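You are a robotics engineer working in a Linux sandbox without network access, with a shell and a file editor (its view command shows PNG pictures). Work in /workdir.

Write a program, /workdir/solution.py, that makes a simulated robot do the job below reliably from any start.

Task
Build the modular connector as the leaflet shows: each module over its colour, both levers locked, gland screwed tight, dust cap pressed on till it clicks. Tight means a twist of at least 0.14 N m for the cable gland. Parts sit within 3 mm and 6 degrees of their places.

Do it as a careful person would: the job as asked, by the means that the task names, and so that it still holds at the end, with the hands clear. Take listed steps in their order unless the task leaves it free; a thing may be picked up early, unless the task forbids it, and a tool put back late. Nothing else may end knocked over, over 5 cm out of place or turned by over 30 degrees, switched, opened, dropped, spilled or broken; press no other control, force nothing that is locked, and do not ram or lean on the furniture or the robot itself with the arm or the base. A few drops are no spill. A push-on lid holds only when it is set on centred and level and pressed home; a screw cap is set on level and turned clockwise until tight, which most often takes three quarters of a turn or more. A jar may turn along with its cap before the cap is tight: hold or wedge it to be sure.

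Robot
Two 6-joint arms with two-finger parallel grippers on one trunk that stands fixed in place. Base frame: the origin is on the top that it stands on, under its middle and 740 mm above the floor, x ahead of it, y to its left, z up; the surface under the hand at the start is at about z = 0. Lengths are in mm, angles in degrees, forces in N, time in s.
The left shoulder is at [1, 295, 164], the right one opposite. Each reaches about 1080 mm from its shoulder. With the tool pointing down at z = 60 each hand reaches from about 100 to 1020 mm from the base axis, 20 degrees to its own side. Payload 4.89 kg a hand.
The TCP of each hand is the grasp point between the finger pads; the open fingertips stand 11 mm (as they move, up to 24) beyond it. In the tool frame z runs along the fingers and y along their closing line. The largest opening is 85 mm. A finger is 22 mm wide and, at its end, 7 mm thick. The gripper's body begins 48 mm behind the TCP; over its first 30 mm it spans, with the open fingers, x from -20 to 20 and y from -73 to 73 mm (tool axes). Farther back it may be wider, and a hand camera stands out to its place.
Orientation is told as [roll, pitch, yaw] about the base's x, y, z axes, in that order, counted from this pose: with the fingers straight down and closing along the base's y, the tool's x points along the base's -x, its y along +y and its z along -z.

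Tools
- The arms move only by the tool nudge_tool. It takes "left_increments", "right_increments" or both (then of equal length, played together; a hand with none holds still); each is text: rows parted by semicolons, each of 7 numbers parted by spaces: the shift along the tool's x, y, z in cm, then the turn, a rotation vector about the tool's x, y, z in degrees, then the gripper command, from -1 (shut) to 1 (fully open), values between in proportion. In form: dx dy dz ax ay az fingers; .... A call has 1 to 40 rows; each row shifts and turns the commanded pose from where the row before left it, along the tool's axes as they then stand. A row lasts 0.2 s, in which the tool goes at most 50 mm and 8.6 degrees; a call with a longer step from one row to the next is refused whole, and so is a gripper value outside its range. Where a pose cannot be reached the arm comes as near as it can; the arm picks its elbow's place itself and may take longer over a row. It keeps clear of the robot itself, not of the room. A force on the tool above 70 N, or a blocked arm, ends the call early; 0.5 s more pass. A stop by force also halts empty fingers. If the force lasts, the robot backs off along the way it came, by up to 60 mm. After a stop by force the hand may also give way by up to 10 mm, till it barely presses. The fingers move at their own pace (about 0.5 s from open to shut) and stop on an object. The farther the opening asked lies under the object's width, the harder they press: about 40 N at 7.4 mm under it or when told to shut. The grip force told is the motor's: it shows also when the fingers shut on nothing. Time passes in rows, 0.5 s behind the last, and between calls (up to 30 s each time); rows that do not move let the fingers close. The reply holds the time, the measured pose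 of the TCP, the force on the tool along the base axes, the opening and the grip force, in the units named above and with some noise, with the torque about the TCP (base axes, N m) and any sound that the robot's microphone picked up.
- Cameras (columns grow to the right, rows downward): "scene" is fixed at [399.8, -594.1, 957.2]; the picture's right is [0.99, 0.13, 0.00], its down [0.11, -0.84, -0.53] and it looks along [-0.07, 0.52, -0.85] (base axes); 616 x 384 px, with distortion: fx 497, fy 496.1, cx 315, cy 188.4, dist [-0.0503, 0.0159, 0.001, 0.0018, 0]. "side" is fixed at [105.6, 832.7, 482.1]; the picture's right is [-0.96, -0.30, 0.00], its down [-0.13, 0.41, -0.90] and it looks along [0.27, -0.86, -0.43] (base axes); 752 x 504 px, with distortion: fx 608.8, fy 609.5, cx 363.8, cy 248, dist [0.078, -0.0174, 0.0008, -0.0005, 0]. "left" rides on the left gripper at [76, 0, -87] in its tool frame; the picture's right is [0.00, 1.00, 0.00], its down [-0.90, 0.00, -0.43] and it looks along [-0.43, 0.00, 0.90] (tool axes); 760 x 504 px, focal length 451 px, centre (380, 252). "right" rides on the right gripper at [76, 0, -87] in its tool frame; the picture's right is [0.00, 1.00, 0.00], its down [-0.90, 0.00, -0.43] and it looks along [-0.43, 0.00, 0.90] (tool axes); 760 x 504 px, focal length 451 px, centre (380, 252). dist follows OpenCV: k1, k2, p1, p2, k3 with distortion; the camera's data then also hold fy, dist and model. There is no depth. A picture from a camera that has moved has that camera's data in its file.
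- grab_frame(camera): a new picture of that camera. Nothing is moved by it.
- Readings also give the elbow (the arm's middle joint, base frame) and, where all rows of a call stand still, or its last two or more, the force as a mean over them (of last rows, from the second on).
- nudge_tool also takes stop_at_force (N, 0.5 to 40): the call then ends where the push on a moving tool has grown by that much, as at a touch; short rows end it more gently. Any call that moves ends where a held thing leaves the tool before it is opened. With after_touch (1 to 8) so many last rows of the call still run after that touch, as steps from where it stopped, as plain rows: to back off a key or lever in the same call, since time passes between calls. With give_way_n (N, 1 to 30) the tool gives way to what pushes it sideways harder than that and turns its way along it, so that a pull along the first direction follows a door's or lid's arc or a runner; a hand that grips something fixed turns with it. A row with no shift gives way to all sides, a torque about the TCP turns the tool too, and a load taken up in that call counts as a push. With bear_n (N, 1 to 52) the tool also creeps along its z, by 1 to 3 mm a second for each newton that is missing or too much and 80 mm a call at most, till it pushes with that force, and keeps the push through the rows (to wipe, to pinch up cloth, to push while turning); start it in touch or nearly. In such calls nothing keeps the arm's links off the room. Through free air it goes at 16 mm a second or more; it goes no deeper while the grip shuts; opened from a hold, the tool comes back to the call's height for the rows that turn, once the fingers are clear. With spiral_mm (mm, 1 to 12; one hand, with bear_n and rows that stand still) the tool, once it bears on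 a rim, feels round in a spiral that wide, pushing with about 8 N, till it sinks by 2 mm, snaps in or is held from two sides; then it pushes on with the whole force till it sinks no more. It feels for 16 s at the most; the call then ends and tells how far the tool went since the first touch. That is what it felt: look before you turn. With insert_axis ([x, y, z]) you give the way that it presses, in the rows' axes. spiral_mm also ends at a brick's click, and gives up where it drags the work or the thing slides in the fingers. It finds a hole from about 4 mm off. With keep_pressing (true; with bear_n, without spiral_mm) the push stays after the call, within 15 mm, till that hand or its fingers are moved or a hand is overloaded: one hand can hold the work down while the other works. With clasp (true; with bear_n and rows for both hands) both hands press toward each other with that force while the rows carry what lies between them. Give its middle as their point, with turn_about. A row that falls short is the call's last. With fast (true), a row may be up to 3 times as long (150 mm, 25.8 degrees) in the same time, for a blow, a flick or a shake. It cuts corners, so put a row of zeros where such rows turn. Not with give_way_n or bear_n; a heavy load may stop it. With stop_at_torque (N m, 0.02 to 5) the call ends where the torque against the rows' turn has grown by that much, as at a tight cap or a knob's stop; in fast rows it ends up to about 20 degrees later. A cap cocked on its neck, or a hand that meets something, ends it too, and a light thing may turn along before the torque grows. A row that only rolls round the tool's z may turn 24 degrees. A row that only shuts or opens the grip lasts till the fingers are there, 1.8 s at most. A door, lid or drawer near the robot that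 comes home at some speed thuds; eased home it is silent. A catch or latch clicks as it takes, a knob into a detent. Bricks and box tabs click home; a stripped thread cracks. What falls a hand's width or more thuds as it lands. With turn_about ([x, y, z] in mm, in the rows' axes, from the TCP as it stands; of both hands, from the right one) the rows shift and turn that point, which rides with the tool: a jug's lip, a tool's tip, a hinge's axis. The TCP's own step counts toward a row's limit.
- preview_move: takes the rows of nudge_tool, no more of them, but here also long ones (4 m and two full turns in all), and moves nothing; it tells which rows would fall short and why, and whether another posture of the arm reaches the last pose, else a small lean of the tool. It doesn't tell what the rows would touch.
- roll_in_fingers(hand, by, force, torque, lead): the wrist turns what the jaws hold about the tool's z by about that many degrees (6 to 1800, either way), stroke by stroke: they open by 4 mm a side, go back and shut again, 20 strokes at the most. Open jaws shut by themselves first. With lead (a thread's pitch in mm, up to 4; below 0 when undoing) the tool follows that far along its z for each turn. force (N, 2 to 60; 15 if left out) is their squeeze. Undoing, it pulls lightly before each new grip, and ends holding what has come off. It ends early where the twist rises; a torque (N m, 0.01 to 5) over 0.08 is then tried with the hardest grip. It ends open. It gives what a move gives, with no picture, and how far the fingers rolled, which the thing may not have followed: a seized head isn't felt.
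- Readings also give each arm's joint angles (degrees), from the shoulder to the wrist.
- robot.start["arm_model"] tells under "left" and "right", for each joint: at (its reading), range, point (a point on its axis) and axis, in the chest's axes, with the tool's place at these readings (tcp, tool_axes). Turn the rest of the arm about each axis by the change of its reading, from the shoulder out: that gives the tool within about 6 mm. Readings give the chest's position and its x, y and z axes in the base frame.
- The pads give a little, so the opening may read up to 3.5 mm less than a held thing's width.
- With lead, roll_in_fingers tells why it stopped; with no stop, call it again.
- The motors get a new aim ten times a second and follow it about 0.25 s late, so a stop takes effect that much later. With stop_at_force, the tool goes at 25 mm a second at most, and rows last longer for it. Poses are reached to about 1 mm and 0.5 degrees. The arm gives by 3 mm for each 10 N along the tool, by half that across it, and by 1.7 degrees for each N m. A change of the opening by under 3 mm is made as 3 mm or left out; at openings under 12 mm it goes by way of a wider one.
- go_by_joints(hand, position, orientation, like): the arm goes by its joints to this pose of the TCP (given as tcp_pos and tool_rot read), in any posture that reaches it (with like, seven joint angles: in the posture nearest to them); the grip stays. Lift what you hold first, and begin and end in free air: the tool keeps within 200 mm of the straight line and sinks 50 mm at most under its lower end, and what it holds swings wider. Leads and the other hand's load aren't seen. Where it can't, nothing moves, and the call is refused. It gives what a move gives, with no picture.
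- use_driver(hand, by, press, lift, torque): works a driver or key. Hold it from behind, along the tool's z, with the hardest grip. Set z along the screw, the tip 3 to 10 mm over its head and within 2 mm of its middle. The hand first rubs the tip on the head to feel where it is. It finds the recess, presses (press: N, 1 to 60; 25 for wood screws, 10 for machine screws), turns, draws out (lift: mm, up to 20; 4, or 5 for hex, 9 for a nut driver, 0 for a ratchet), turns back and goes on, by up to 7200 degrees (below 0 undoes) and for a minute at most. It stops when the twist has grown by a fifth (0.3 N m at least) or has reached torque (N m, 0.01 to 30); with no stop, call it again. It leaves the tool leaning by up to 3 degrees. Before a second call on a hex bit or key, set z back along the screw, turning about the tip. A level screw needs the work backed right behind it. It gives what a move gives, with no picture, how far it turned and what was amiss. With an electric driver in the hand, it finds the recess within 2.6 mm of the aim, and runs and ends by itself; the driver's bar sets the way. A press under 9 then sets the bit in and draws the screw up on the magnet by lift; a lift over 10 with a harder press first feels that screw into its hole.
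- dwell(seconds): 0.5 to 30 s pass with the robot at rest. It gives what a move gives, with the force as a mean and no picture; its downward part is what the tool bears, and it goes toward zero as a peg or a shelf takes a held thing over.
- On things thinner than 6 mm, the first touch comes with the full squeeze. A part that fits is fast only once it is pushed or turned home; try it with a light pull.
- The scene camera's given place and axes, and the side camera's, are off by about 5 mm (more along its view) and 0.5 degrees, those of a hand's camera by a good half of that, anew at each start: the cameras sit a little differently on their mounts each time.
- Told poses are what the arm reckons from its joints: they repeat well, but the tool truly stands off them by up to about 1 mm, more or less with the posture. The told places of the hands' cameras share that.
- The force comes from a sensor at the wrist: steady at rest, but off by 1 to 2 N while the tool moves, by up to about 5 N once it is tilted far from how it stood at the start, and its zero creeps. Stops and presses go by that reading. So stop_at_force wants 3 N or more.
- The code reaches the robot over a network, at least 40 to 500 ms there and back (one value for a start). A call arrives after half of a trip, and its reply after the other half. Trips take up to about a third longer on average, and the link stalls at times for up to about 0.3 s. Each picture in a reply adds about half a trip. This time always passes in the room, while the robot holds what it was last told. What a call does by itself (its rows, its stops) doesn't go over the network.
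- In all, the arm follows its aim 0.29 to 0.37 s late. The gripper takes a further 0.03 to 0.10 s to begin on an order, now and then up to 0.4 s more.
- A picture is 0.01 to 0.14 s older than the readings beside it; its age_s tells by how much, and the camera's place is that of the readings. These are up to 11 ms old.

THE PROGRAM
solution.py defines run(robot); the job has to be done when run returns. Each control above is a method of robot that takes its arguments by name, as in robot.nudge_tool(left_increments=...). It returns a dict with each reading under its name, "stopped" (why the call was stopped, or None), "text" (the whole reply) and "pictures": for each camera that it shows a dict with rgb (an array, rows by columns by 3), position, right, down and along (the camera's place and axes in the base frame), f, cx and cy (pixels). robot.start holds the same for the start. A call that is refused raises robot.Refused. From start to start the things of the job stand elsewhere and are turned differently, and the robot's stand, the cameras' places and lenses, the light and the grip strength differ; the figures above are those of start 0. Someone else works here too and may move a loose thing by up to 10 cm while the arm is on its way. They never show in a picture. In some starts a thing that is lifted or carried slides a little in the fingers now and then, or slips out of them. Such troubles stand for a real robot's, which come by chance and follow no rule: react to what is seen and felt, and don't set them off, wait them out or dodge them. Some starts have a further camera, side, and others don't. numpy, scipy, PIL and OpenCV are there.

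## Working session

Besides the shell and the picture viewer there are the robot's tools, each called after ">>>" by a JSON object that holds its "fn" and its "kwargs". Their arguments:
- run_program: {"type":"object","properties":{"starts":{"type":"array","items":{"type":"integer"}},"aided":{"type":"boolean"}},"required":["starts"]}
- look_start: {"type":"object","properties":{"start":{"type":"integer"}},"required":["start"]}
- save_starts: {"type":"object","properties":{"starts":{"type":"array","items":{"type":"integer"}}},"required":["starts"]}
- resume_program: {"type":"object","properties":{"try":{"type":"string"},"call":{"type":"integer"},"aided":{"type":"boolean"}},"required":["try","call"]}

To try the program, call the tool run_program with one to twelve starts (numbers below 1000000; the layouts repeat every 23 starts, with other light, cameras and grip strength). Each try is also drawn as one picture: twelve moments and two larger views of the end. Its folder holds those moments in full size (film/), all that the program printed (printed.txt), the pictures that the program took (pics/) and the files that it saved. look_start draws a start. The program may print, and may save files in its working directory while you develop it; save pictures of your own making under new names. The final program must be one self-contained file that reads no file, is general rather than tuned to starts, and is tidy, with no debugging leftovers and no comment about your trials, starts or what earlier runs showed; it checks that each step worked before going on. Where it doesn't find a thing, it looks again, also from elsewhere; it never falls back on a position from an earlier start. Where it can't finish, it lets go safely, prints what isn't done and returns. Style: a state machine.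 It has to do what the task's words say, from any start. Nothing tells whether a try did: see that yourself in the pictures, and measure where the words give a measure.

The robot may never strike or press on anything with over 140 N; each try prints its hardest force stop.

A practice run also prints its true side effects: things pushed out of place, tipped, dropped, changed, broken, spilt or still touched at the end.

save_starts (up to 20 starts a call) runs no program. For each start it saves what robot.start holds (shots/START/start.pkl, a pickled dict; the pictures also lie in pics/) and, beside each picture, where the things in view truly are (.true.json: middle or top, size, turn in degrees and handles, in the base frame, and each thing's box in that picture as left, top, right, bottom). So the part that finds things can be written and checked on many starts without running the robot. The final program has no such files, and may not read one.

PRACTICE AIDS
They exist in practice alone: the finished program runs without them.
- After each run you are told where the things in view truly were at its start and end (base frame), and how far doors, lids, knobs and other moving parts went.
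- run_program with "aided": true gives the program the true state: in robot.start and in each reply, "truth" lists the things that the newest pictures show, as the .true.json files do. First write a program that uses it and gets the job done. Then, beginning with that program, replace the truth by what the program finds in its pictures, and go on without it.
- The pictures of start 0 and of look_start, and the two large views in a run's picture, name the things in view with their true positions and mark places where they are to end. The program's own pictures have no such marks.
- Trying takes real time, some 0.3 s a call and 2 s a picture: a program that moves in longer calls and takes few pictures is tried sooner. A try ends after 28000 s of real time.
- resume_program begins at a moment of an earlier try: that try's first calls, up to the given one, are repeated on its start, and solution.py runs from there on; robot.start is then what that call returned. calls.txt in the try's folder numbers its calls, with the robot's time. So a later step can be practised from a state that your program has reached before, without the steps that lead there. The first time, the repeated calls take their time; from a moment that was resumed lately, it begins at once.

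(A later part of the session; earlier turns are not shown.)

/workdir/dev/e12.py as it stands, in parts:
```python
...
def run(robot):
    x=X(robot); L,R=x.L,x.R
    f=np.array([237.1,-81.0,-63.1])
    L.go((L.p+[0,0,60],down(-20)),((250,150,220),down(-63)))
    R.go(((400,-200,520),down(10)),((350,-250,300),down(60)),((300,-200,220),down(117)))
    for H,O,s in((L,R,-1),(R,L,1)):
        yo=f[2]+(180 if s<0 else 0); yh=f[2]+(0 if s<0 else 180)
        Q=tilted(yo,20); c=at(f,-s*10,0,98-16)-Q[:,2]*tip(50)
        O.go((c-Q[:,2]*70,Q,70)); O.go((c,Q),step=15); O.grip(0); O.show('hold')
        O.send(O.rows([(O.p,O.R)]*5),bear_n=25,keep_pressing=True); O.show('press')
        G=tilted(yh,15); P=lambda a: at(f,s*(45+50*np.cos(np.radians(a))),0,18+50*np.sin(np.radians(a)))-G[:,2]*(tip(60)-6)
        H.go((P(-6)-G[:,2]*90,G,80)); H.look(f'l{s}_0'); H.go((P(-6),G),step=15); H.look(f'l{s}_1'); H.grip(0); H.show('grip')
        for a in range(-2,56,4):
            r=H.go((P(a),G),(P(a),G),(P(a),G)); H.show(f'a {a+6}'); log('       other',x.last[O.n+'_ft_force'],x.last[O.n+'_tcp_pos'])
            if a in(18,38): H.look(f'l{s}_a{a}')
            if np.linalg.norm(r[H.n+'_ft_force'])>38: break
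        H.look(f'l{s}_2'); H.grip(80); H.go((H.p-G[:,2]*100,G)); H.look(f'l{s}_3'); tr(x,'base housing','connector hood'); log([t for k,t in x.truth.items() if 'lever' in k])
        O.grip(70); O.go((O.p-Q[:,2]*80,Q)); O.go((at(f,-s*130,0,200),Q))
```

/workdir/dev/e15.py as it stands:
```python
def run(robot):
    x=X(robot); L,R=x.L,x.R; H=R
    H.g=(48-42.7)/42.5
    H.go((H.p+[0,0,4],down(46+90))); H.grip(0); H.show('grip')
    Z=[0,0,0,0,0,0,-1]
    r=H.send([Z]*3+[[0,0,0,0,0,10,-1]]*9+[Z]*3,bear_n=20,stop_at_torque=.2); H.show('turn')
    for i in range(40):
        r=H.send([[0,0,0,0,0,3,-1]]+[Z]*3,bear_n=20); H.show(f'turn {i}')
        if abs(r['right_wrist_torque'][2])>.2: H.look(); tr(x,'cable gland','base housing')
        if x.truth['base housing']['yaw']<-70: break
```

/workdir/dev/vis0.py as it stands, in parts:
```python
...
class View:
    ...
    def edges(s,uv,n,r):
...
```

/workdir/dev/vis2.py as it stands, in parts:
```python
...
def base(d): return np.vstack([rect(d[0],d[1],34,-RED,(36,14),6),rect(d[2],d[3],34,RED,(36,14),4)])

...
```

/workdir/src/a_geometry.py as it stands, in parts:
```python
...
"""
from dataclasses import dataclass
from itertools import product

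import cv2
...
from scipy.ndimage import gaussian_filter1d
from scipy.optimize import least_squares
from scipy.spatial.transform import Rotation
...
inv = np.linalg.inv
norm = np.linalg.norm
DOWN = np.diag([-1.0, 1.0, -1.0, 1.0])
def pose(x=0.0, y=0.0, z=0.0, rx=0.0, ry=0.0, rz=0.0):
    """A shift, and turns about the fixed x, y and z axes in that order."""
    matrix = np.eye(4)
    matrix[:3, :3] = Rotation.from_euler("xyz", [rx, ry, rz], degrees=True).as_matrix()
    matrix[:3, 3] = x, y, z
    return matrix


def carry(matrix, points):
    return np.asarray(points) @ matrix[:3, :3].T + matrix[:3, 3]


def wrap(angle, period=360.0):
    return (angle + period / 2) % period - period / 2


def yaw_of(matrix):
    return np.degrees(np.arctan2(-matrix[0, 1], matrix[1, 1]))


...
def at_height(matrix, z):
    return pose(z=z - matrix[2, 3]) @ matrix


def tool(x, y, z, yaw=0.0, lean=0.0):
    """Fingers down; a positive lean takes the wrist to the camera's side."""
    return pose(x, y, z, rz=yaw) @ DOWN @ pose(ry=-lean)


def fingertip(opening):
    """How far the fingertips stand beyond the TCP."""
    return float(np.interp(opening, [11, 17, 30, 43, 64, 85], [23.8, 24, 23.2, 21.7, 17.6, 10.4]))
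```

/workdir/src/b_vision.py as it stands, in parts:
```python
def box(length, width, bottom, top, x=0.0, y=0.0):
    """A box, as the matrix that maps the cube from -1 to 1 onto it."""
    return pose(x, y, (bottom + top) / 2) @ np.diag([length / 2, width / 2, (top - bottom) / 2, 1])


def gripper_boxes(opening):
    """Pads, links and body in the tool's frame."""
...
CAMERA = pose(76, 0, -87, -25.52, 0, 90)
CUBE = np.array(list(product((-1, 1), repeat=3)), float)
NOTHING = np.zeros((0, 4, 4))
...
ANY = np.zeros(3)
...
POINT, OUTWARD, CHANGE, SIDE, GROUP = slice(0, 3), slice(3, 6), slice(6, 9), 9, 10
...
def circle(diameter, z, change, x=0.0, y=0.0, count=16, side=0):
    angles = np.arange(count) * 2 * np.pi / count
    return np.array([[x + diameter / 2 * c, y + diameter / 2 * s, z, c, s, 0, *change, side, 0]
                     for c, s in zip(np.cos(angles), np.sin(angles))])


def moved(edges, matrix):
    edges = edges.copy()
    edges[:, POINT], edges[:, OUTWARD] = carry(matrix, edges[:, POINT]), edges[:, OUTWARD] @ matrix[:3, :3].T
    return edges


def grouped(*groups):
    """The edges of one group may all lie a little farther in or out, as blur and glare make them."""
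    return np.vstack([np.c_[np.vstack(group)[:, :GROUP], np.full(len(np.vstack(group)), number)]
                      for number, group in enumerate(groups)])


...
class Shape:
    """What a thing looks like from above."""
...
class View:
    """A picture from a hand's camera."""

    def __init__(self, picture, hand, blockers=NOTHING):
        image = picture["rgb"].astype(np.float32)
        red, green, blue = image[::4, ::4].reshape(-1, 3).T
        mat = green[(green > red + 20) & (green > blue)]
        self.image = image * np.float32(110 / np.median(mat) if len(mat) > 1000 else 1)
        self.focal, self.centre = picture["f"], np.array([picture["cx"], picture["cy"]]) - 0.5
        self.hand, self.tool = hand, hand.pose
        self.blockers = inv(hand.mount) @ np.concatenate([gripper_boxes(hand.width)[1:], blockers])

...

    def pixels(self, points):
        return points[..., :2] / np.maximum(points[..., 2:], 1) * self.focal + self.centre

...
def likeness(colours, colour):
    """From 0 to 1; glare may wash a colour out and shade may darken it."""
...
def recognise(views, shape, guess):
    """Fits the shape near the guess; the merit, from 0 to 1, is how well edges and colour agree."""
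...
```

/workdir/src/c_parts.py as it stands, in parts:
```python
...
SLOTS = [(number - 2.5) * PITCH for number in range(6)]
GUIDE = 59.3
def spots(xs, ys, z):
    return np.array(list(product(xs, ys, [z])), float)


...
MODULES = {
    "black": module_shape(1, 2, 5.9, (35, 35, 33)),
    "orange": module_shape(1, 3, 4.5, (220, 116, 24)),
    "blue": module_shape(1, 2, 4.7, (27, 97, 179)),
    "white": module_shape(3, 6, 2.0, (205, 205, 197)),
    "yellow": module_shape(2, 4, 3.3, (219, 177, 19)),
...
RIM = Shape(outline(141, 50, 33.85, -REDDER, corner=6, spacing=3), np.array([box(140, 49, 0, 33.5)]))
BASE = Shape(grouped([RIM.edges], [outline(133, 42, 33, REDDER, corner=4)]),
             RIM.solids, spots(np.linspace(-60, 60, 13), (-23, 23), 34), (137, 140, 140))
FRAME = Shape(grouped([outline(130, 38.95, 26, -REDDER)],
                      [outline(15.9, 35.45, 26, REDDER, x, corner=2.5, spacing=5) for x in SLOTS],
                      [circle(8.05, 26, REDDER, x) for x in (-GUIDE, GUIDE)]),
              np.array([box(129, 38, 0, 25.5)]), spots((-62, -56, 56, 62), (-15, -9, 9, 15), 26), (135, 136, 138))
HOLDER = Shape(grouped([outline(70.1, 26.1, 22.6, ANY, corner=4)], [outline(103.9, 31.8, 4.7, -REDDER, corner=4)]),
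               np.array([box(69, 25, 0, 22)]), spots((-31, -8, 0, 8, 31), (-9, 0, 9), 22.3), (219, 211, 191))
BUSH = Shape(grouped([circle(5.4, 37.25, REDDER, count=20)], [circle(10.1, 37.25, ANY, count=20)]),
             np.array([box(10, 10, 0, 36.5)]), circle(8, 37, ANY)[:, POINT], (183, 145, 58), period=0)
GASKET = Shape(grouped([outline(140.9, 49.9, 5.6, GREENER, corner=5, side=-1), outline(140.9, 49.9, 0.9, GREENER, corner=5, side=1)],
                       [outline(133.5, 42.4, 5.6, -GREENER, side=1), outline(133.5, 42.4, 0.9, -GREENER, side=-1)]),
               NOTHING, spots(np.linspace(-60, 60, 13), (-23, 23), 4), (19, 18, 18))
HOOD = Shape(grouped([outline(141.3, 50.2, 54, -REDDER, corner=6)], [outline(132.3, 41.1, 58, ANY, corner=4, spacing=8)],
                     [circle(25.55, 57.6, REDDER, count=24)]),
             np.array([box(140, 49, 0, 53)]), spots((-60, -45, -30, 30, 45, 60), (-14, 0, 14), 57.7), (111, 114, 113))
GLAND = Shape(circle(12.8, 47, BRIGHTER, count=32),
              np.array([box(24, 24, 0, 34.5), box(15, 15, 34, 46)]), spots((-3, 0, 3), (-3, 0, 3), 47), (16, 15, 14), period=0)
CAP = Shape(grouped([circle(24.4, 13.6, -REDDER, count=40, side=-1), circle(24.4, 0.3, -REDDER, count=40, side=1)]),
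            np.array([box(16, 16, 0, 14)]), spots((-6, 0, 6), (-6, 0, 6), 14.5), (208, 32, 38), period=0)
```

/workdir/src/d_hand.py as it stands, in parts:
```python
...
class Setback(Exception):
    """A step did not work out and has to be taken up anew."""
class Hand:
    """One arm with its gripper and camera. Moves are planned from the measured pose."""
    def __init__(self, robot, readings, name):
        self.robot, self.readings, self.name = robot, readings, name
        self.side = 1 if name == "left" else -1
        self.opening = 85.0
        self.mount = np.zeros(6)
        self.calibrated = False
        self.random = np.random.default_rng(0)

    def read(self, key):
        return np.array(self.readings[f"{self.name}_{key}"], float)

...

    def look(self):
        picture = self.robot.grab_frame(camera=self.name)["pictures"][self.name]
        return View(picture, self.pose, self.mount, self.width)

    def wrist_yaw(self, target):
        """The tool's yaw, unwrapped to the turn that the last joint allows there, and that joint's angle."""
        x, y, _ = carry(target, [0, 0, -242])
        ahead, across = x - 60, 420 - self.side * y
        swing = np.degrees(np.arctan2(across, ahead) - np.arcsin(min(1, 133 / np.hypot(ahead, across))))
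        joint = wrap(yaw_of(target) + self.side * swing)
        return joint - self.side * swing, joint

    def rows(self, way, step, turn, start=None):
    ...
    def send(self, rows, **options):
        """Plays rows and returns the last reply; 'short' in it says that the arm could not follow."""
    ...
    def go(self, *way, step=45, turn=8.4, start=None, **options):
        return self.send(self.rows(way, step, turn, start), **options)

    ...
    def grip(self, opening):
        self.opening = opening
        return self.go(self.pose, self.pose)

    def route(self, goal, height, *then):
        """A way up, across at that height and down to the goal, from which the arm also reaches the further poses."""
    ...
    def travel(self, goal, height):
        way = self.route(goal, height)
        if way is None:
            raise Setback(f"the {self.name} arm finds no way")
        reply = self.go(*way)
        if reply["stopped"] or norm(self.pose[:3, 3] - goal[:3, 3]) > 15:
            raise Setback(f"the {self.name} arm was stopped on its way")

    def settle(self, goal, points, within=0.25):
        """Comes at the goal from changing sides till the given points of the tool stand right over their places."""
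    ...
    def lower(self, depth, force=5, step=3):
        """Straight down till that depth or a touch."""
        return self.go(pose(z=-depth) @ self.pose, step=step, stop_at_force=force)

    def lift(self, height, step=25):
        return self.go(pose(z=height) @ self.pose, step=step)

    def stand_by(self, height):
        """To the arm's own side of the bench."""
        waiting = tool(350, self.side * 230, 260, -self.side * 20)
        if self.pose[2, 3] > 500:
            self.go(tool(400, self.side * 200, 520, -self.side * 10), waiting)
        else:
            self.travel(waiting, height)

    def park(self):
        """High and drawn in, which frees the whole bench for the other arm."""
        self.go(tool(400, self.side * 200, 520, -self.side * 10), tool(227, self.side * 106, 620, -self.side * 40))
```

View /workdir/tmp/m.png

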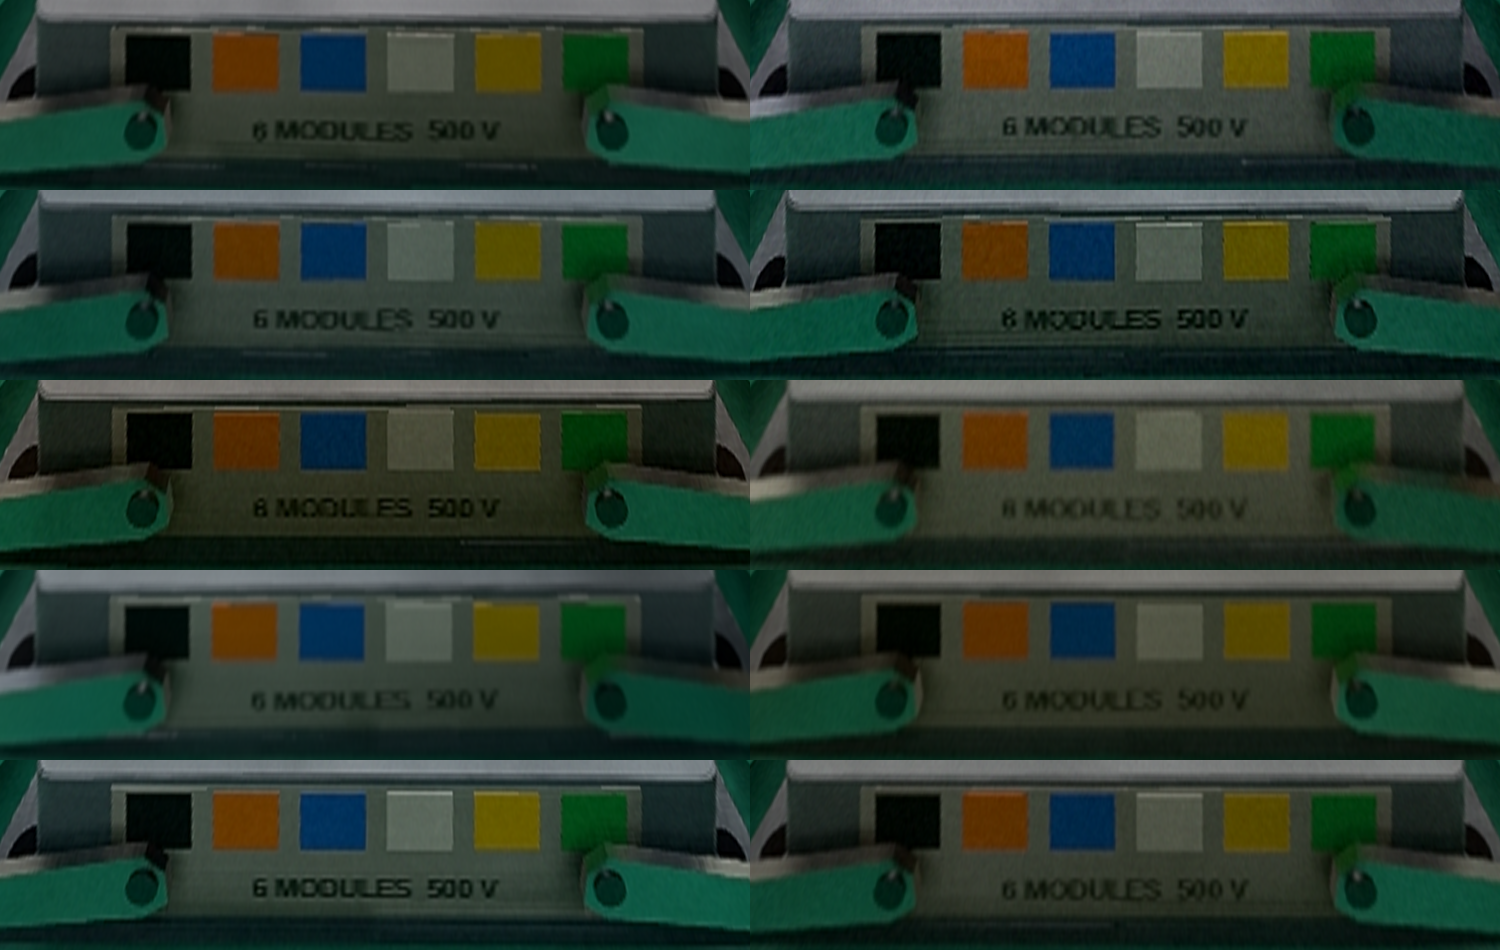

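```bash
cd /workdir && cat dev/e10.py | head -30; grep -n "def run" -A14 dev/e9.py | head -5
python3 - <<'E'
s=open('src/a_geometry.py').read()
s=s.replace("from dataclasses import dataclass\n","from dataclasses import dataclass\nfrom enum import Enum, auto\n").replace("import least_squares","import linear_sum_assignment")
s+='''

def with_yaw(matrix, yaw):
    return pose(*matrix[:3, 3], rz=yaw)


def around(matrix, radius):
    x, y = matrix[:2, 3]
    return x - radius, x + radius, y - radius, y + radius
'''
open('src/a_geometry.py','w').write(s)
s=open('src/d_hand.py').read()
s=s.replace("        self.mount = np.zeros(6)\n        self.calibrated = False\n","        self.mount = CAMERA\n        self.calibrated = self.parked = False\n")
s=s.replace("""    def look(self):
        picture = self.robot.grab_frame(camera=self.name)["pictures"][self.name]
        return View(picture, self.pose, self.mount, self.width)
""","""    def look(self):
        return View(self.robot.grab_frame(camera=self.name)["pictures"][self.name], self)
""")
s=s.replace("""        if self.pose[2, 3] > 500:
            self.go(tool(400, self.side * 200, 520, -self.side * 10), waiting)
        else:
            self.travel(waiting, height)
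""","""        if self.parked:
            self.go(tool(400, self.side * 200, 520, -self.side * 10), waiting)
        else:
            self.travel(waiting, height)
        self.parked = False
""")
s+="        self.parked = True\n"
open('src/d_hand.py','w').write(s)
s=open('src/b_vision.py').read()
s=s.replace("def __init__(self, picture, hand, blockers=NOTHING):","def __init__(self, picture, hand):").replace("np.concatenate([gripper_boxes(hand.width)[1:], blockers])","gripper_boxes(hand.width)[1:]")
s=s.replace("""    def pixels(self, points):""","""    def without(self, boxes):
        \"\"\"The same view, in which these boxes (base frame) hide what lies behind them.\"\"\"
        view = copy(self)
        view.blockers = np.concatenate([self.blockers, inv(self.camera) @ boxes])
        return view

    def pixels(self, points):""")
open('src/b_vision.py','w').write(s)
s=open('src/a_geometry.py').read()
s=s.replace("from dataclasses","from copy import copy\nfrom dataclasses")
open('src/a_geometry.py','w').write(s)
E
cat >> src/c_parts.py <<'E'

PIN = Shape(circle(10.9, 26, ANY, count=24), np.array([box(10, 10, 0, 25.5), box(5, 5, 25, 45)]),
            circle(8.5, 26, ANY)[:, POINT], (190, 190, 190), period=0)

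ROLLER = 57.0
LEVER_OPEN, LEVER_LOCKED = -6.0, 46.0


def roller(end, angle):
    """The middle of a lever's roller on the base."""
    return end * (45 + 50 * np.cos(np.radians(angle))), 0, 18 + 50 * np.sin(np.radians(angle))


@dataclass(eq=False)
class Part:
    """A thing to be fitted: where it goes on the base, and how it is gripped."""
    name: str
    shape: Shape
    seat: np.ndarray
    width: float             # between the jaws
    opening: float           # of the jaws as they come down
    tips: float              # height of the fingertips over its foot
    hover: float             # height over its seat from which it goes straight down
    arm: str = "right"
    turns: tuple = (180, 0)  # of the tool against the part
    aside: float = 0.0       # of the grip along the part
    squeeze: float = 0.0     # the opening asked to hold it
    foot: float = 0.0        # height of what it waits on
    pose: np.ndarray = None  # where it was last seen

    def grasp(self, turn, lean=0.0, width=None):
        tips = self.tips + 11 * abs(np.sin(np.radians(lean)))
        return tool(self.aside, 0, tips, turn, lean) @ pose(z=-fingertip(width or self.width))


def parts_in_order(colours):
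    """The leaflet's parts, with the modules in the order of the colours on the base."""
    any_turn = (90, 135, 45, 180, 0)
    return [
        Part("module frame", FRAME, pose(z=24), 40.6, 56, 16, 20),
        Part("guide pin", PIN, pose(-GUIDE, 0, 33), 10.9, 28, 17.5, 27, foot=6),
        Part("guide bush", BUSH, pose(GUIDE, 0, 33), 10.9, 28, 17.5, 27, foot=6),
        *(Part(f"{colour} module", MODULES[colour], pose(x, 0, 30), 38.1, 52, 24, 48, "left", (0, 180), aside=4)
          for colour, x in zip(colours, SLOTS)),
        Part("gasket", GASKET, pose(z=34), 50, 62, -2, 52, squeeze=35, foot=8),
        Part("hood", HOOD, pose(z=40), 50, 68, 36, 46),
        Part("cable gland", GLAND, pose(z=94), 28.2, 50, 22, 12, turns=any_turn),
        Part("dust cap", CAP, pose(z=128), 24, 45, 5, 16, turns=any_turn),
    ]
E
cat > src/e_job.py <<'E'


# ---------------------------------------------------------------- the job

BENCH = (130, 560, -500, 500)
SURVEY_PLACES = ((420, -250), (290, -250), (290, 0), (420, 0), (420, 250), (290, 250))
HEADING = -47
CONVINCING = 0.55
ATTEMPTS = 8


class State(Enum):
    START = auto()
    STUDY_BASE = auto()
    FIND_PARTS = auto()
    NEXT = auto()
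    LOCATE = auto()
    FETCH = auto()
    GRASP = auto()
    AIM = auto()
    INSERT = auto()
    RELEASE = auto()
    VERIFY = auto()
    LOCK_LEVER = auto()
    TIGHTEN = auto()
    PRESS_CAP = auto()
    INSPECT = auto()
    RECOVER = auto()
    GIVE_UP = auto()
    DONE = auto()


class Job:
    """Each state is the method of its name and returns the next state. A Setback leads to RECOVER."""

    def __init__(self, robot):
        self.robot = robot
        readings = dict(robot.start)
        self.left, self.right = Hand(robot, readings, "left"), Hand(robot, readings, "right")
        self.hand = self.right
        self.base = self.holder = self.gasket_rest = None
        self.heading = HEADING
        self.parts, self.seated, self.locked = [], [], []
        self.part = self.view = self.hold = self.hold_as_seen = None
        self.overview = []
        self.attempts = 0
        self.trouble = ""

    def run(self):
        state = State.START
        while state is not State.DONE:
            try:
                state = getattr(self, state.name.lower())()
            except (Setback, self.robot.Refused) as setback:
                self.trouble = str(setback)
                state = State.DONE if state is State.GIVE_UP else State.GIVE_UP if state is State.RECOVER else State.RECOVER

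    # ------------------------------------------------------------ what is known of the bench

    def has(self, shape):
        return any(part.shape is shape for part in self.seated)

    def assembly_solids(self):
        return np.concatenate([RIM.solids] + [part.seat @ part.shape.solids for part in self.seated])

    def assembly(self):
        """The base with what is on it, known by the edges of the part that takes the next one."""
        carriers = [part for part in self.seated if part.shape in (FRAME, HOOD)]
        return Shape(moved(carriers[-1].shape.edges, carriers[-1].seat) if carriers else RIM.edges, self.assembly_solids())

    def obstacles(self, apart_from):
        boxes = [self.base @ box(200, 64, 0, 34)[None], self.base @ self.assembly_solids()]
        boxes += [part.pose @ part.shape.solids for part in self.parts
                  if part not in self.seated and part is not apart_from and part.pose is not None]
        if self.holder is not None and apart_from.shape not in (PIN, BUSH):
            boxes.append(self.holder @ box(104, 32, 0, 23)[None])
        if self.gasket_rest is not None and apart_from.shape is not GASKET:
            boxes.append(self.gasket_rest @ box(162, 52, -8, 6)[None])
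        return np.concatenate(boxes)

    def clear(self, part, place, opening):
        """Whether the open gripper at that place keeps off the table and the other things."""
        lattice = np.array(list(product(np.linspace(-1, 1, 5), repeat=3)))
        points = np.vstack([carry(piece, lattice) for piece in place @ gripper_boxes(opening + 2)])
        return points[:, 2].min() > 0 and not any((abs(carry(into, points)) < 1).all(1).any()
                                                  for into in inv(self.obstacles(part)))

    @property
    def height(self):
        """At this height the tool carries any part over everything on the bench."""
        return max([75] + [carry(solid, CUBE)[:, 2].max() for solid in self.assembly_solids()]) + 75

    def facing(self, place):
        """Of the two ways round in which a part may be taken, the one nearer to the base's."""
        return with_yaw(place, self.heading + wrap(yaw_of(place) - self.heading, 180))

    # ------------------------------------------------------------ looking

    def use(self, hand):
        other = self.left if hand is self.right else self.right
        if not other.parked:
            other.stand_by(self.height)
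            if hand.parked:
                hand.stand_by(self.height)
            other.park()
        self.hand = hand

    def survey(self, shift=(0, 0)):
        self.overview = []
        for x, y in SURVEY_PLACES[::-self.hand.side]:
            place = tool(x + shift[0], y + shift[1], 270, 0, -20)
            if self.hand.route(place, 235):
                self.hand.travel(place, 235)
                self.overview.append(self.hand.look())

    def spot(self, views, shape, area, foot=0.0):
        merit, place = find(views, shape, area, foot)[0]
        return self.facing(place) if merit > CONVINCING else None

    def seek(self, look_for):
        """Surveys the bench, from changing places, till look_for finds something in the views."""
        for shift in ((0, 0), (-40, 70), (40, -70)):
            self.survey(shift)
            place = look_for(self.overview, BENCH)
            if place is not None:
                return place
        raise Setback("it is nowhere to be seen")

    def spot_base(self, views, area):
        landmarks = [part for part in self.seated if part.shape.period and part.shape is not GASKET]
        shape, seat = (landmarks[-1].shape, landmarks[-1].seat) if landmarks else (BASE, pose())
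        place = self.spot(views, shape, area, seat[2, 3])
        return None if place is None else place @ inv(seat)

    def spot_holder(self, views, area):
        """The holder, with its x toward the bush."""
        holder = self.spot(views, HOLDER, area)
        if holder is None:
            return None
        return max((holder, holder @ pose(rz=180)), key=lambda way: recognise(views, BUSH, way @ pose(20, 0, 6))[0])

    def spot_part(self, part, views, area):
        if part.shape in (PIN, BUSH):
            self.holder = self.spot_holder(views, area) if self.holder is None else self.holder
            return None if self.holder is None else self.holder @ pose(20 if part.shape is BUSH else -20, 0, 6)
        place = self.spot(views, part.shape, area, part.foot)
        if place is not None and part.shape is GASKET:
            self.gasket_rest = place
        return place if place is None or part.shape.period else with_yaw(place, 0)

    def sight_part(self, part, view):
        """The exact place of a waiting part, if it is where it was last seen."""
        shape = part.shape
        if shape in (PIN, BUSH):
            on_holder = inv(pose(20 if shape is BUSH else -20, 0, 6))
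            shape = Shape(grouped([moved(HOLDER.edges[HOLDER.edges[:, GROUP] == 0], on_holder)],
                                  [moved(BUSH.edges, on_holder @ pose(20, 0, 6))]),
                          on_holder @ np.concatenate([HOLDER.solids, pose(20, 0, 6) @ BUSH.solids]))
        sighting = sight([view], shape, part.pose, reaches=(9, 6, 4, 2.5, 2))
        return sighting.pose if sighting.found > CONVINCING and sighting.seen > 0.5 else None

    def sight_base(self, view):
        """Renews the base's place; false if the view does not show it where it was."""
        sighting = sight([view], self.assembly(), self.base)
        if sighting.found < CONVINCING or sighting.doubt > 0.4:
            return False
        self.base = sighting.pose
        return True

    def learn_camera(self, hand):
        """Views of the assembly from all sides tell how the camera really sits on the hand."""
        views, turn = [], 180 * (hand is self.right)
        for x, y, z, yaw in ((0, 0, 135, turn), (0, 60, 160, turn), (0, 0, 200, 90), (0, 0, 135, 90),
                             (0, 0, 135, turn - 180), (0, 0, 135, -90)):
            place = self.base @ tool(x, y, z, yaw)
            if hand.route(place, self.height):
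                hand.travel(place, self.height)
                views.append(hand.look())
        sighting = calibrate(hand, views, self.assembly(), self.base)
        if len(views) < 3 or sighting.found < 0.7:
            hand.mount, hand.calibrated = CAMERA, False
            raise Setback("the views of the base do not agree")
        self.base = sighting.pose

    def read_label(self):
        """The modules' colours along the side of the base that faces the camera, if the label is there."""
        self.hand.travel(self.base @ tool(0, -10, 110, 90, 20), self.height)
        view = self.hand.look()
        patches = [view.colours(carry(self.base, spots((x - 3, x, x + 3), [-25.2], 26))) for x in SLOTS]
        if not all(len(patch) for patch in patches):
            return None
        colours = np.array([np.median(patch, axis=0) for patch in patches]).clip(0)
        colours *= sum(MODULES["white"].colour) / colours.sum(1).max()
        agreement = np.array([likeness(colours, shape.colour) for shape in MODULES.values()]).T
        slots, choice = linear_sum_assignment(agreement, maximize=True)
        return [list(MODULES)[number] for number in choice] if np.median(agreement[slots, choice]) > 0.4 else None

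    # ------------------------------------------------------------ states: getting ready

    def start(self):
        for hand in (self.left, self.right):
            hand.go(at_height(hand.pose, 400), tool(400, hand.side * 230, 400))
        self.left.park()
        return State.STUDY_BASE

    def study_base(self):
        self.base = self.seek(self.spot_base)
        self.learn_camera(self.right)
        for _ in range(2):
            colours = self.read_label()
            if colours:
                self.parts = parts_in_order(colours)
                return State.FIND_PARTS
            self.base, self.heading = self.base @ pose(rz=180), self.heading + 180
        raise Setback("the colours on the base cannot be read")

    def find_parts(self):
        for part in self.parts:
            part.pose = self.spot_part(part, self.overview, BENCH)
        return State.NEXT

    def next(self):
        self.attempts = 0
        if self.has(HOOD) and len(self.locked) < 2:
            return State.LOCK_LEVER
        if len(self.seated) == len(self.parts):
            return State.INSPECT
        self.part = self.parts[len(self.seated)]
        return State.LOCATE

    # ------------------------------------------------------------ states: fitting one part

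    def locate(self):
        part, hand = self.part, getattr(self, self.part.arm)
        self.use(hand)
        if not hand.calibrated:
            self.learn_camera(hand)
        if part.pose is None:
            part.pose = self.seek(lambda views, area: self.spot_part(part, views, area))
        for turn in part.turns:
            place = part.pose @ part.grasp(turn)
            if self.clear(part, place, part.opening) and hand.route(at_height(place, self.height), self.height, place):
                self.hold = inv(part.grasp(turn))
                return State.GRASP
        return State.FETCH

    def take(self, width, opening):
        """Looks at the part from high and from near, and grips it as self.hold says. False if it has been moved."""
        part, hand = self.part, self.hand
        hand.opening = opening
        hand.travel(at_height(part.pose @ inv(self.hold), 150), self.height)
        for height in (150, None):
            if height is None:
                hand.go(pose(z=40) @ part.pose @ inv(self.hold), step=30)
            view = hand.look()
            place = self.sight_part(part, view)
            if place is None:
                part.pose = self.spot_part(part, [view], around(part.pose, 140))
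                return False
            part.pose = place
        place = part.pose @ inv(self.hold)
        hand.settle(pose(z=32) @ place, [[0, 0, 32]], within=0.5)
        if hand.lower(hand.pose[2, 3] - place[2, 3], force=8, step=6)["stopped"]:
            raise Setback("the fingers met something beside it")
        hand.grip(part.squeeze)
        if not part.squeeze and not -3.5 < hand.width - width < 5:
            raise Setback("the fingers missed it")
        self.hold = self.as_gripped(inv(hand.pose) @ part.pose)
        return True

    def as_gripped(self, hold):
        """The jaws bring a part to their middle and turn it square to them."""
        turn = wrap(yaw_of(DOWN @ hold), 90) if self.part.shape.period else 0
        hold = hold @ pose(rz=-turn)
        return pose(y=-carry(hold, [0, 0, self.part.tips + 5])[1]) @ hold

    def fetch(self):
        """Brings a part that cannot be gripped as its seat needs to a free place, by any grip that will do."""
        part = self.part
        widths = {turn: part.width for turn in part.turns}
        if part.shape in MODULES.values():
            widths.update({90: 16.3, -90: 16.3})
        for hand, lean, turn in product((self.hand, self.left if self.hand is self.right else self.right), (0, 20, 35, -20), widths):
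            self.use(hand)
            grasp, opening = part.grasp(turn, lean, widths[turn]), widths[turn] + part.opening - part.width
            place = part.pose @ grasp
            if self.clear(part, place, opening) and hand.route(at_height(place, self.height), self.height, place):
                self.hold = inv(grasp)
                if self.take(widths[turn], opening):
                    hand.lift(self.height - hand.pose[2, 3])
                    self.put_down()
                return State.LOCATE
        raise Setback("no hand can get at it")

    def put_down(self):
        part, hand = self.part, self.hand
        room = norm(carry(part.shape.solids[0], CUBE)[:, :2], axis=1).max() + 35 if len(part.shape.solids) else 110
        lattice = np.array(list(product(np.linspace(-1, 1, 9), np.linspace(-1, 1, 5), [0])))
        taken = np.vstack([carry(solid, lattice) for solid in self.obstacles(part)])[:, :2]
        places = [place for place in product(range(200, 441, 20), range(-240, 241, 20)) if norm(taken - place, axis=1).min() > room]
        for x, y in sorted(places, key=lambda place: norm(hand.pose[:2, 3] - place))[:20]:
            spot = pose(x, y, rz=yaw_of(self.base) if part.shape.period else 0)
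            place = spot @ inv(self.hold)
            if hand.route(pose(z=15) @ place, self.height, place):
                hand.travel(pose(z=15) @ place, self.height)
                hand.lower(20)
                hand.grip(hand.width + 14)
                hand.lift(50)
                part.pose, part.foot, self.hold_as_seen = spot, 0.0, None
                return
        raise Setback("there is no free place for it")

    def sight_held(self, view):
        part = self.part
        guess = view.tool @ (self.hold if self.hold_as_seen is None else self.hold_as_seen)
        return sight([view], part.shape, guess, (10, 1, 10, 1, 10, 1), (14, 9, 6, 4, 2.5, 2))

    def grasp(self):
        part, hand = self.part, self.hand
        if not self.take(part.width, part.opening):
            return State.LOCATE
        self.hold_as_seen = None
        self.hold_as_seen = inv(hand.pose) @ self.sight_held(hand.look()).pose
        hand.go(at_height(hand.pose, self.height), step=25)
        return State.AIM

    def seat_of_tool(self):
        """Where the tool is when the part that it holds sits in its place."""
        seat = self.base @ self.part.seat
        if self.part.shape in (GLAND, CAP):
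            wanted = 120 - (self.hand.wrist_yaw(tool(*seat[:3, 3]))[1])
            seat = with_yaw(seat, wanted - yaw_of(self.hold @ DOWN) * 0 - yaw_of(inv(self.hold)))
        return seat @ inv(self.hold)

    def aim(self):
        part, hand = self.part, self.hand
        if part.shape in (FRAME, GASKET, HOOD):
            vantage = at_height(self.base @ pose(y=85) @ inv(self.base) @ self.seat_of_tool(), self.height)
        else:
            vantage = pose(z=max(part.hover, 45)) @ self.seat_of_tool()
        hand.travel(vantage, self.height)
        view = hand.look()
        if hand.width < (part.squeeze or part.width) - 4:
            raise Setback("it slipped out of the fingers")
        self.sight_held(view)
        held = hand.pose @ self.hold @ (part.shape.solids if len(part.shape.solids) else box(141, 50, 0, 6)[None])
        if not self.sight_base(view.without(held)):
            raise Setback("the base is not where it was")
        return State.INSERT

    def insert(self):
        part, hand = self.part, self.hand
        place = self.seat_of_tool()
        above = pose(z=part.hover) @ place
        hand.go(at_height(above, max(hand.pose[2, 3], above[2, 3])), above, step=25)
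        corners = carry(self.hold, spots((-60, 60) if part.shape in (FRAME, GASKET, HOOD) else [0], (-15, 15) if part.shape.period else [0], -part.hover))
        hand.settle(above, corners)
        reply = hand.lower(part.hover + (-3.5 if part.shape is GASKET else 4))
        left = hand.pose[2, 3] - place[2, 3]
        if left > (5 if part.shape is GASKET else 2):
            hand.go(at_height(hand.pose, above[2, 3]), step=15)
            self.attempts += 1
            if self.attempts > 3:
                raise Setback("it does not go in")
            return State.AIM
        return State.TIGHTEN if part.shape is GLAND else State.RELEASE

    def release(self):
        part, hand = self.part, self.hand
        hand.grip(part.opening)
        hand.lift(45, step=15)
        return State.PRESS_CAP if part.shape is CAP else State.VERIFY

    def verify(self):
        part, hand = self.part, self.hand
        hand.opening = 85
        hand.go(at_height(hand.pose, max(hand.pose[2, 3], part.seat[2, 3] + 105)))
        view = hand.look()
        self.seated.append(part)
        self.sight_base(view)
        sight([view], Shape(moved(part.shape.edges, part.seat), self.assembly_solids()), self.base)
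        return State.NEXT

    # ------------------------------------------------------------ states: levers, gland and cap

    def lock_lever(self):
        end = -1 if -1 not in self.locked else 1
        on_left = (carry(self.base, [end, 0, 0]) - self.base[:3, 3])[1] > 0
        turner, holder = (self.left, self.right) if on_left else (self.right, self.left)
        for hand in sorted((turner, holder), key=lambda hand: hand.parked):
            hand.stand_by(self.height)
        outward = 0 if end < 0 else 180

        def on_roller(angle):
            return self.base @ tool(*roller(end, angle), outward, 15) @ pose(z=6 - fingertip(ROLLER + 3))

        turner.opening = 80
        turner.travel(on_roller(LEVER_OPEN) @ pose(z=-150), self.height)
        if not self.sight_base(turner.look()):
            raise Setback("the base is not where it was")

        holder.opening = 0
        on_hood = self.base @ tool(end * 36, 0, 100, outward + 180, 12) @ pose(z=-fingertip(0))
        holder.travel(on_hood @ pose(z=-12), self.height)
        holder.go(on_hood @ pose(z=6), step=3, stop_at_force=5)
        holder.send(holder.rows([holder.pose] * 6, 45, 8), bear_n=40, keep_pressing=True)

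        turner.go(on_roller(LEVER_OPEN) @ pose(z=-50), step=30)
        if turner.go(on_roller(LEVER_OPEN), step=6, stop_at_force=10)["stopped"]:
            raise Setback("the fingers met something beside the lever")
        turner.grip(0)
        last = LEVER_OPEN
        for angle in (10, 20, 26, 32, 38, 44, 48, 52, 54):
            reply = turner.go(*map(on_roller, np.linspace(last, angle, 5)[1:]), start=on_roller(last), stop_at_force=30)
            last = angle
            if reply["stopped"] or angle > 46 and norm(turner.read("ft_force")) > 20:
                break
        turner.grip(80)
        turner.go(turner.pose @ pose(z=-110), step=25)
        holder.go(holder.pose @ pose(z=-60), step=15)
        holder.opening = 85
        holder.stand_by(self.height)
        turner.look()
        self.locked.append(end)
        return State.NEXT

    def tighten(self):
        hand = self.hand
        first = hand.pose
        rest, turn = [0, 0, 0, 0, 0, 0, -1], [0, 0, 0, 0, 0, 10, -1]
        for _ in range(10):
            reply = hand.send([rest] * 3 + [turn] * 24 + [rest] * 2, bear_n=20, stop_at_torque=0.25)
            if reply["stopped"] or abs(hand.read("wrist_torque")[2]) > 0.25:
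                hand.send([rest] * 4, bear_n=20)
                break
            hand.grip(48)
            hand.go(at_height(first, hand.pose[2, 3] + 0.5), turn=23)
            hand.grip(0)
        self.part.seat = pose(z=89)
        return State.RELEASE

    def press_cap(self):
        hand = self.hand
        hand.grip(0)
        top = self.base[2, 3] + 143 + fingertip(0)
        hand.go(at_height(hand.pose, top + 8), step=15)
        hand.lower(14)
        for force in (20, 30, 40, 50):
            reply = hand.send(hand.rows([hand.pose] * 6, 45, 8), bear_n=force)
            if "snap" in str(reply.get("heard")):
                break
        hand.lift(30, step=15)
        self.part.seat = pose(z=127)
        return State.VERIFY

    # ------------------------------------------------------------ states: the end

    def inspect(self):
        self.hand.stand_by(self.height)
        print("The connector is built.")
        return State.DONE

    def recover(self):
        self.attempts += 1
        self.hand.look()
        return State.GIVE_UP

    def give_up(self):
        print("Not done:", self.part and self.part.name, self.trouble)
        return State.DONE


def run(robot):
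    Job(robot).run()
E
cat > dev/hook.py <<'E'


# ======== development log
import pickle as _pk, traceback as _tb
np.set_printoptions(precision=2,suppress=True,linewidth=200)
_D=dict(n=0,pic=0,truth={},clock=0,job=None)
def _log(*a): print(*a,file=open('log.txt','a'))
def _p6(P): return np.r_[P[:3,3],Rotation.from_matrix(P[:3,:3]).as_euler('xyz',degrees=True)]
class _R:
    def __init__(s,r): s._r=r; s.start=r.start; s.Refused=r.Refused
    def __getattr__(s,k):
        f=getattr(s._r,k)
        def g(**a):
            r=f(**a); _D['n']+=1; _D['clock']=r.get('clock',_D['clock'])
            for t in r.get('truth') or []: _D['truth'][t['name']]=t
            if k=='grab_frame': _D['last']=r.get('truth')
            if k not in('grab_frame','preview_move'):
                h='left' if 'left_increments' in a or a.get('hand')=='left' else 'right'; o={x:y for x,y in a.items() if 'incr' not in x}
                ex={x:y for x,y in r.items() if not(x.startswith(('left_','right_','chest')) or 'joints allow' in x or 'stopped in' in x or x in('text','clock','truth','pictures','stopped'))}
                _log('     .',_D['n'],r['clock'],h[0],*(str(r[h+'_'+x]).replace(' ','') for x in('tcp_pos','tool_rot','ft_force')),'T',r[h+'_wrist_torque'][2],'w',r[h+'_gripper_width'],r[h+'_grip_force'],o or '',('STOP '+r['stopped'][:40]) if r['stopped'] else '',('EXTRA '+str(ex)[:300]) if ex else '')
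            return r
        return g
_vi=View.__init__
def _view(s,picture,hand):
    _vi(s,picture,hand); _D['pic']+=1; s.n=_D['pic']; J=_D['job']
    p=dict(picture); p['png']=cv2.imencode('.jpg',p.pop('rgb')[...,::-1],[cv2.IMWRITE_JPEG_QUALITY,97,cv2.IMWRITE_JPEG_SAMPLING_FACTOR,0x111111])[1]
    _pk.dump(dict(n=s.n,call=_D['n'],tag=_D.get('state'),hand=hand.name,pic=p,tool=hand.pose,width=hand.width,truth=_D.get('last'),mount=hand.mount,base=J.base,hold=J.hold,part=J.part and J.part.name,ppose=J.part and J.part.pose,seated=len(J.seated)),open('v.pkl','ab'))
    _log('   pic',s.n,'call',_D['n'])
View.__init__=_view
_sight=sight
def sight(views,shape,guess,*a,**k):
    s=_sight(views,shape,guess,*a,**k); f=_tb.extract_stack(limit=2)[0].name
    if f!='recognise': _log('   ',f,'#%d'%views[0].n,'d',_p6(inv(guess)@s.pose),'at',_p6(s.pose)[[0,1,2,5]],'seen/found/doubt',np.array([s.seen,s.found,s.doubt]))
    return s
_find=find
def find(*a,**k):
    r=_find(*a,**k); _log('    find',[(round(float(m),2),_p6(p)[[0,1,5]].round().tolist()) for m,p in r[:2]]); return r
_cal=calibrate
def calibrate(hand,views,*a):
    s=_cal(hand,views,*a); _log('    calibrate',len(views),_p6(inv(CAMERA)@hand.mount),np.array([s.seen,s.found])); return s
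def _wrap(name):
    f=getattr(Job,name)
    def g(s):
        _D['state']=name+':'+(s.part.name if s.part else ''); _log('STATE',_D['state'],'call',_D['n'],'t',_D['clock'])
        try: return f(s)
        except Exception as e: _log('SETBACK',_D['state'],repr(e)[:300]); raise
    setattr(Job,name,g)
for _s in State:
    if _s is not State.DONE: _wrap(_s.name.lower())
def run(robot):
    _D['job']=J=Job(_R(robot)); J.run(); _log('END',_D['clock'],_D['n'],_D['pic'])
E
cat > mk.sh <<'E'
cat src/[a-e]_*.py > solution.py; [ "$1" = final ] || cat dev/hook.py >> solution.py; python3 -m pyflakes solution.py 2>/dev/null; python3 -c "import solution" && wc -l solution.py
E
sh mk.sh
```

```text
def run(robot):
    x=X(robot); L,R=x.L,x.R; H=L
    H.g=(45-42.7)/42.5
    H.grip(56); H.by([0,0,1])
    for w in (47.5,46,44,42,39,35):
        H.grip(w); H.show(f'grip {w}')
        H.by([0,0,8],step=3); H.show('lifted'); H.look(f'g2_{w}'); tr(x,'profile gasket')
        if x.truth['profile gasket']['centre'][2]>16: break
        H.grip(56); H.by([0,0,-8],step=3)
    zg=H.p[2]-8
    f=np.array([237.3,-81.4,-63.1]); G=down(f[2])
    H.go((H.p+[0,0,80],H.R),step=15); H.go((at(f,0,0,zg+85),G),step=25,ang=5); H.look('g3'); tr(x,'profile gasket','base housing')
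    H.exact(at(f,0,0,zg+78),G); H.look('g4'); tr(x,'profile gasket','base housing')
    H.by([0,0,-30],step=3,stop_at_force=3); H.show('a'); H.look('g5'); tr(x,'profile gasket','base housing')
    H.by([0,0,-18],step=3,stop_at_force=3); H.show('b'); H.look('g6'); tr(x,'profile gasket','base housing')
    H.grip(58); H.look('g7'); tr(x,'profile gasket','base housing')
    H.by([0,0,70]); H.grip(85); H.look('g8'); tr(x,'profile gasket','base housing')
1:def run(robot):
2-    x=X(robot); L,R=x.L,x.R; b=np.array([237.4,-80.5,-63]); zf=24
3-    PR=((227,-106,620),down(40)); PL=((227,106,620),down(-40))
4-    M={'air':(242,-341,-83),'signal':(177,-339,-58),'control':(306,-308,-86),'earth':(355,-244,-89)}
5-    R.go(((350,-200,300),down(0)),((400,-200,520),down(10)),PR)
1143 solution.py
```

>>> {"fn": "run_program", "kwargs": {"starts": [24], "aided": true}}

```text
start 24: the program ran to its end; ended at 128 s after 113 calls; force stops 0; side effects: mc guide bush is still touched; picture: runs/024_start24/film.png
truly, at the start (base frame, mm): base housing middle [254.0, -72.0, 17.0], turned -76.0 degrees; module frame middle [228.0, 260.0, 13.0], turned -105.0 degrees; guide pin middle [375.0, -60.0, 29.0], turned -90.0 degrees; guide bush middle [375.0, -100.0, 25.0], turned -90.0 degrees; power module middle [408.0, -172.0, 18.0], turned -62.0 degrees; pin module middle [164.0, -135.0, 18.0], turned -107.0 degrees; air module middle [370.0, -346.0, 18.0], turned -98.0 degrees; signal module middle [237.0, -258.0, 18.0], turned -100.0 degrees; control module middle [401.0, -250.0, 18.0], turned -81.0 degrees; earth module middle [273.0, -195.0, 18.0], turned -61.0 degrees; profile gasket middle [333.0, 107.0, 11.0], turned 0.0 degrees; connector hood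 middle [391.0, 249.0, 29.0], turned -104.0 degrees; cable gland middle [227.0, 380.0, 23.0], turned -121.0 degrees; dust cap middle [428.0, -47.0, 7.0], turned -63.0 degrees; parts carton middle [695.0, -420.0, 75.0], turned -92.0 degrees; leaflet middle [633.0, 17.0, 133.0], turned -76.0 degrees
truly, at the end (base frame, mm): base housing middle [254.0, -72.0, 17.0], turned -76.0 degrees; module frame middle [254.0, -72.0, 37.0], turned -76.0 degrees; guide pin middle [239.0, -14.0, 55.0], turned -76.0 degrees; guide bush middle [268.0, -130.0, 97.0], turned -74.0 degrees; power module middle [408.0, -172.0, 18.0], turned -62.0 degrees; pin module middle [164.0, -135.0, 18.0], turned -107.0 degrees; air module middle [370.0, -346.0, 18.0], turned -98.0 degrees; signal module middle [237.0, -258.0, 18.0], turned -100.0 degrees; control module middle [401.0, -250.0, 18.0], turned -81.0 degrees; earth module middle [273.0, -195.0, 18.0], turned -61.0 degrees; profile gasket middle [333.0, 107.0, 11.0], turned 0.0 degrees; connector hood middle [391.0, 249.0, 29.0], turned -104.0 degrees; cable gland middle [227.0, 380.0, 23.0], turned -121.0 degrees; dust cap middle [428.0, -47.0, 7.0], turned -63.0 degrees; right locking lever middle [275.0, -155.0, 16.0], turned to -0.0 degrees (shut 0.0, open 52.0); left locking lever middle [232.0, 11.0, 16.0], turned to -0.0 degrees (shut 0.0, open 52.0)
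truly, parts that move: right locking lever turns from 0 (shut) to 52 (open) degrees: -0 at the start, -0 to -0 on the way, -0 at the end; left locking lever turns from 0 (shut) to 52 (open) degrees: -0 at the start, -0 to -0 on the way, -0 at the end
Not done: guide bush the base is not where it was
```

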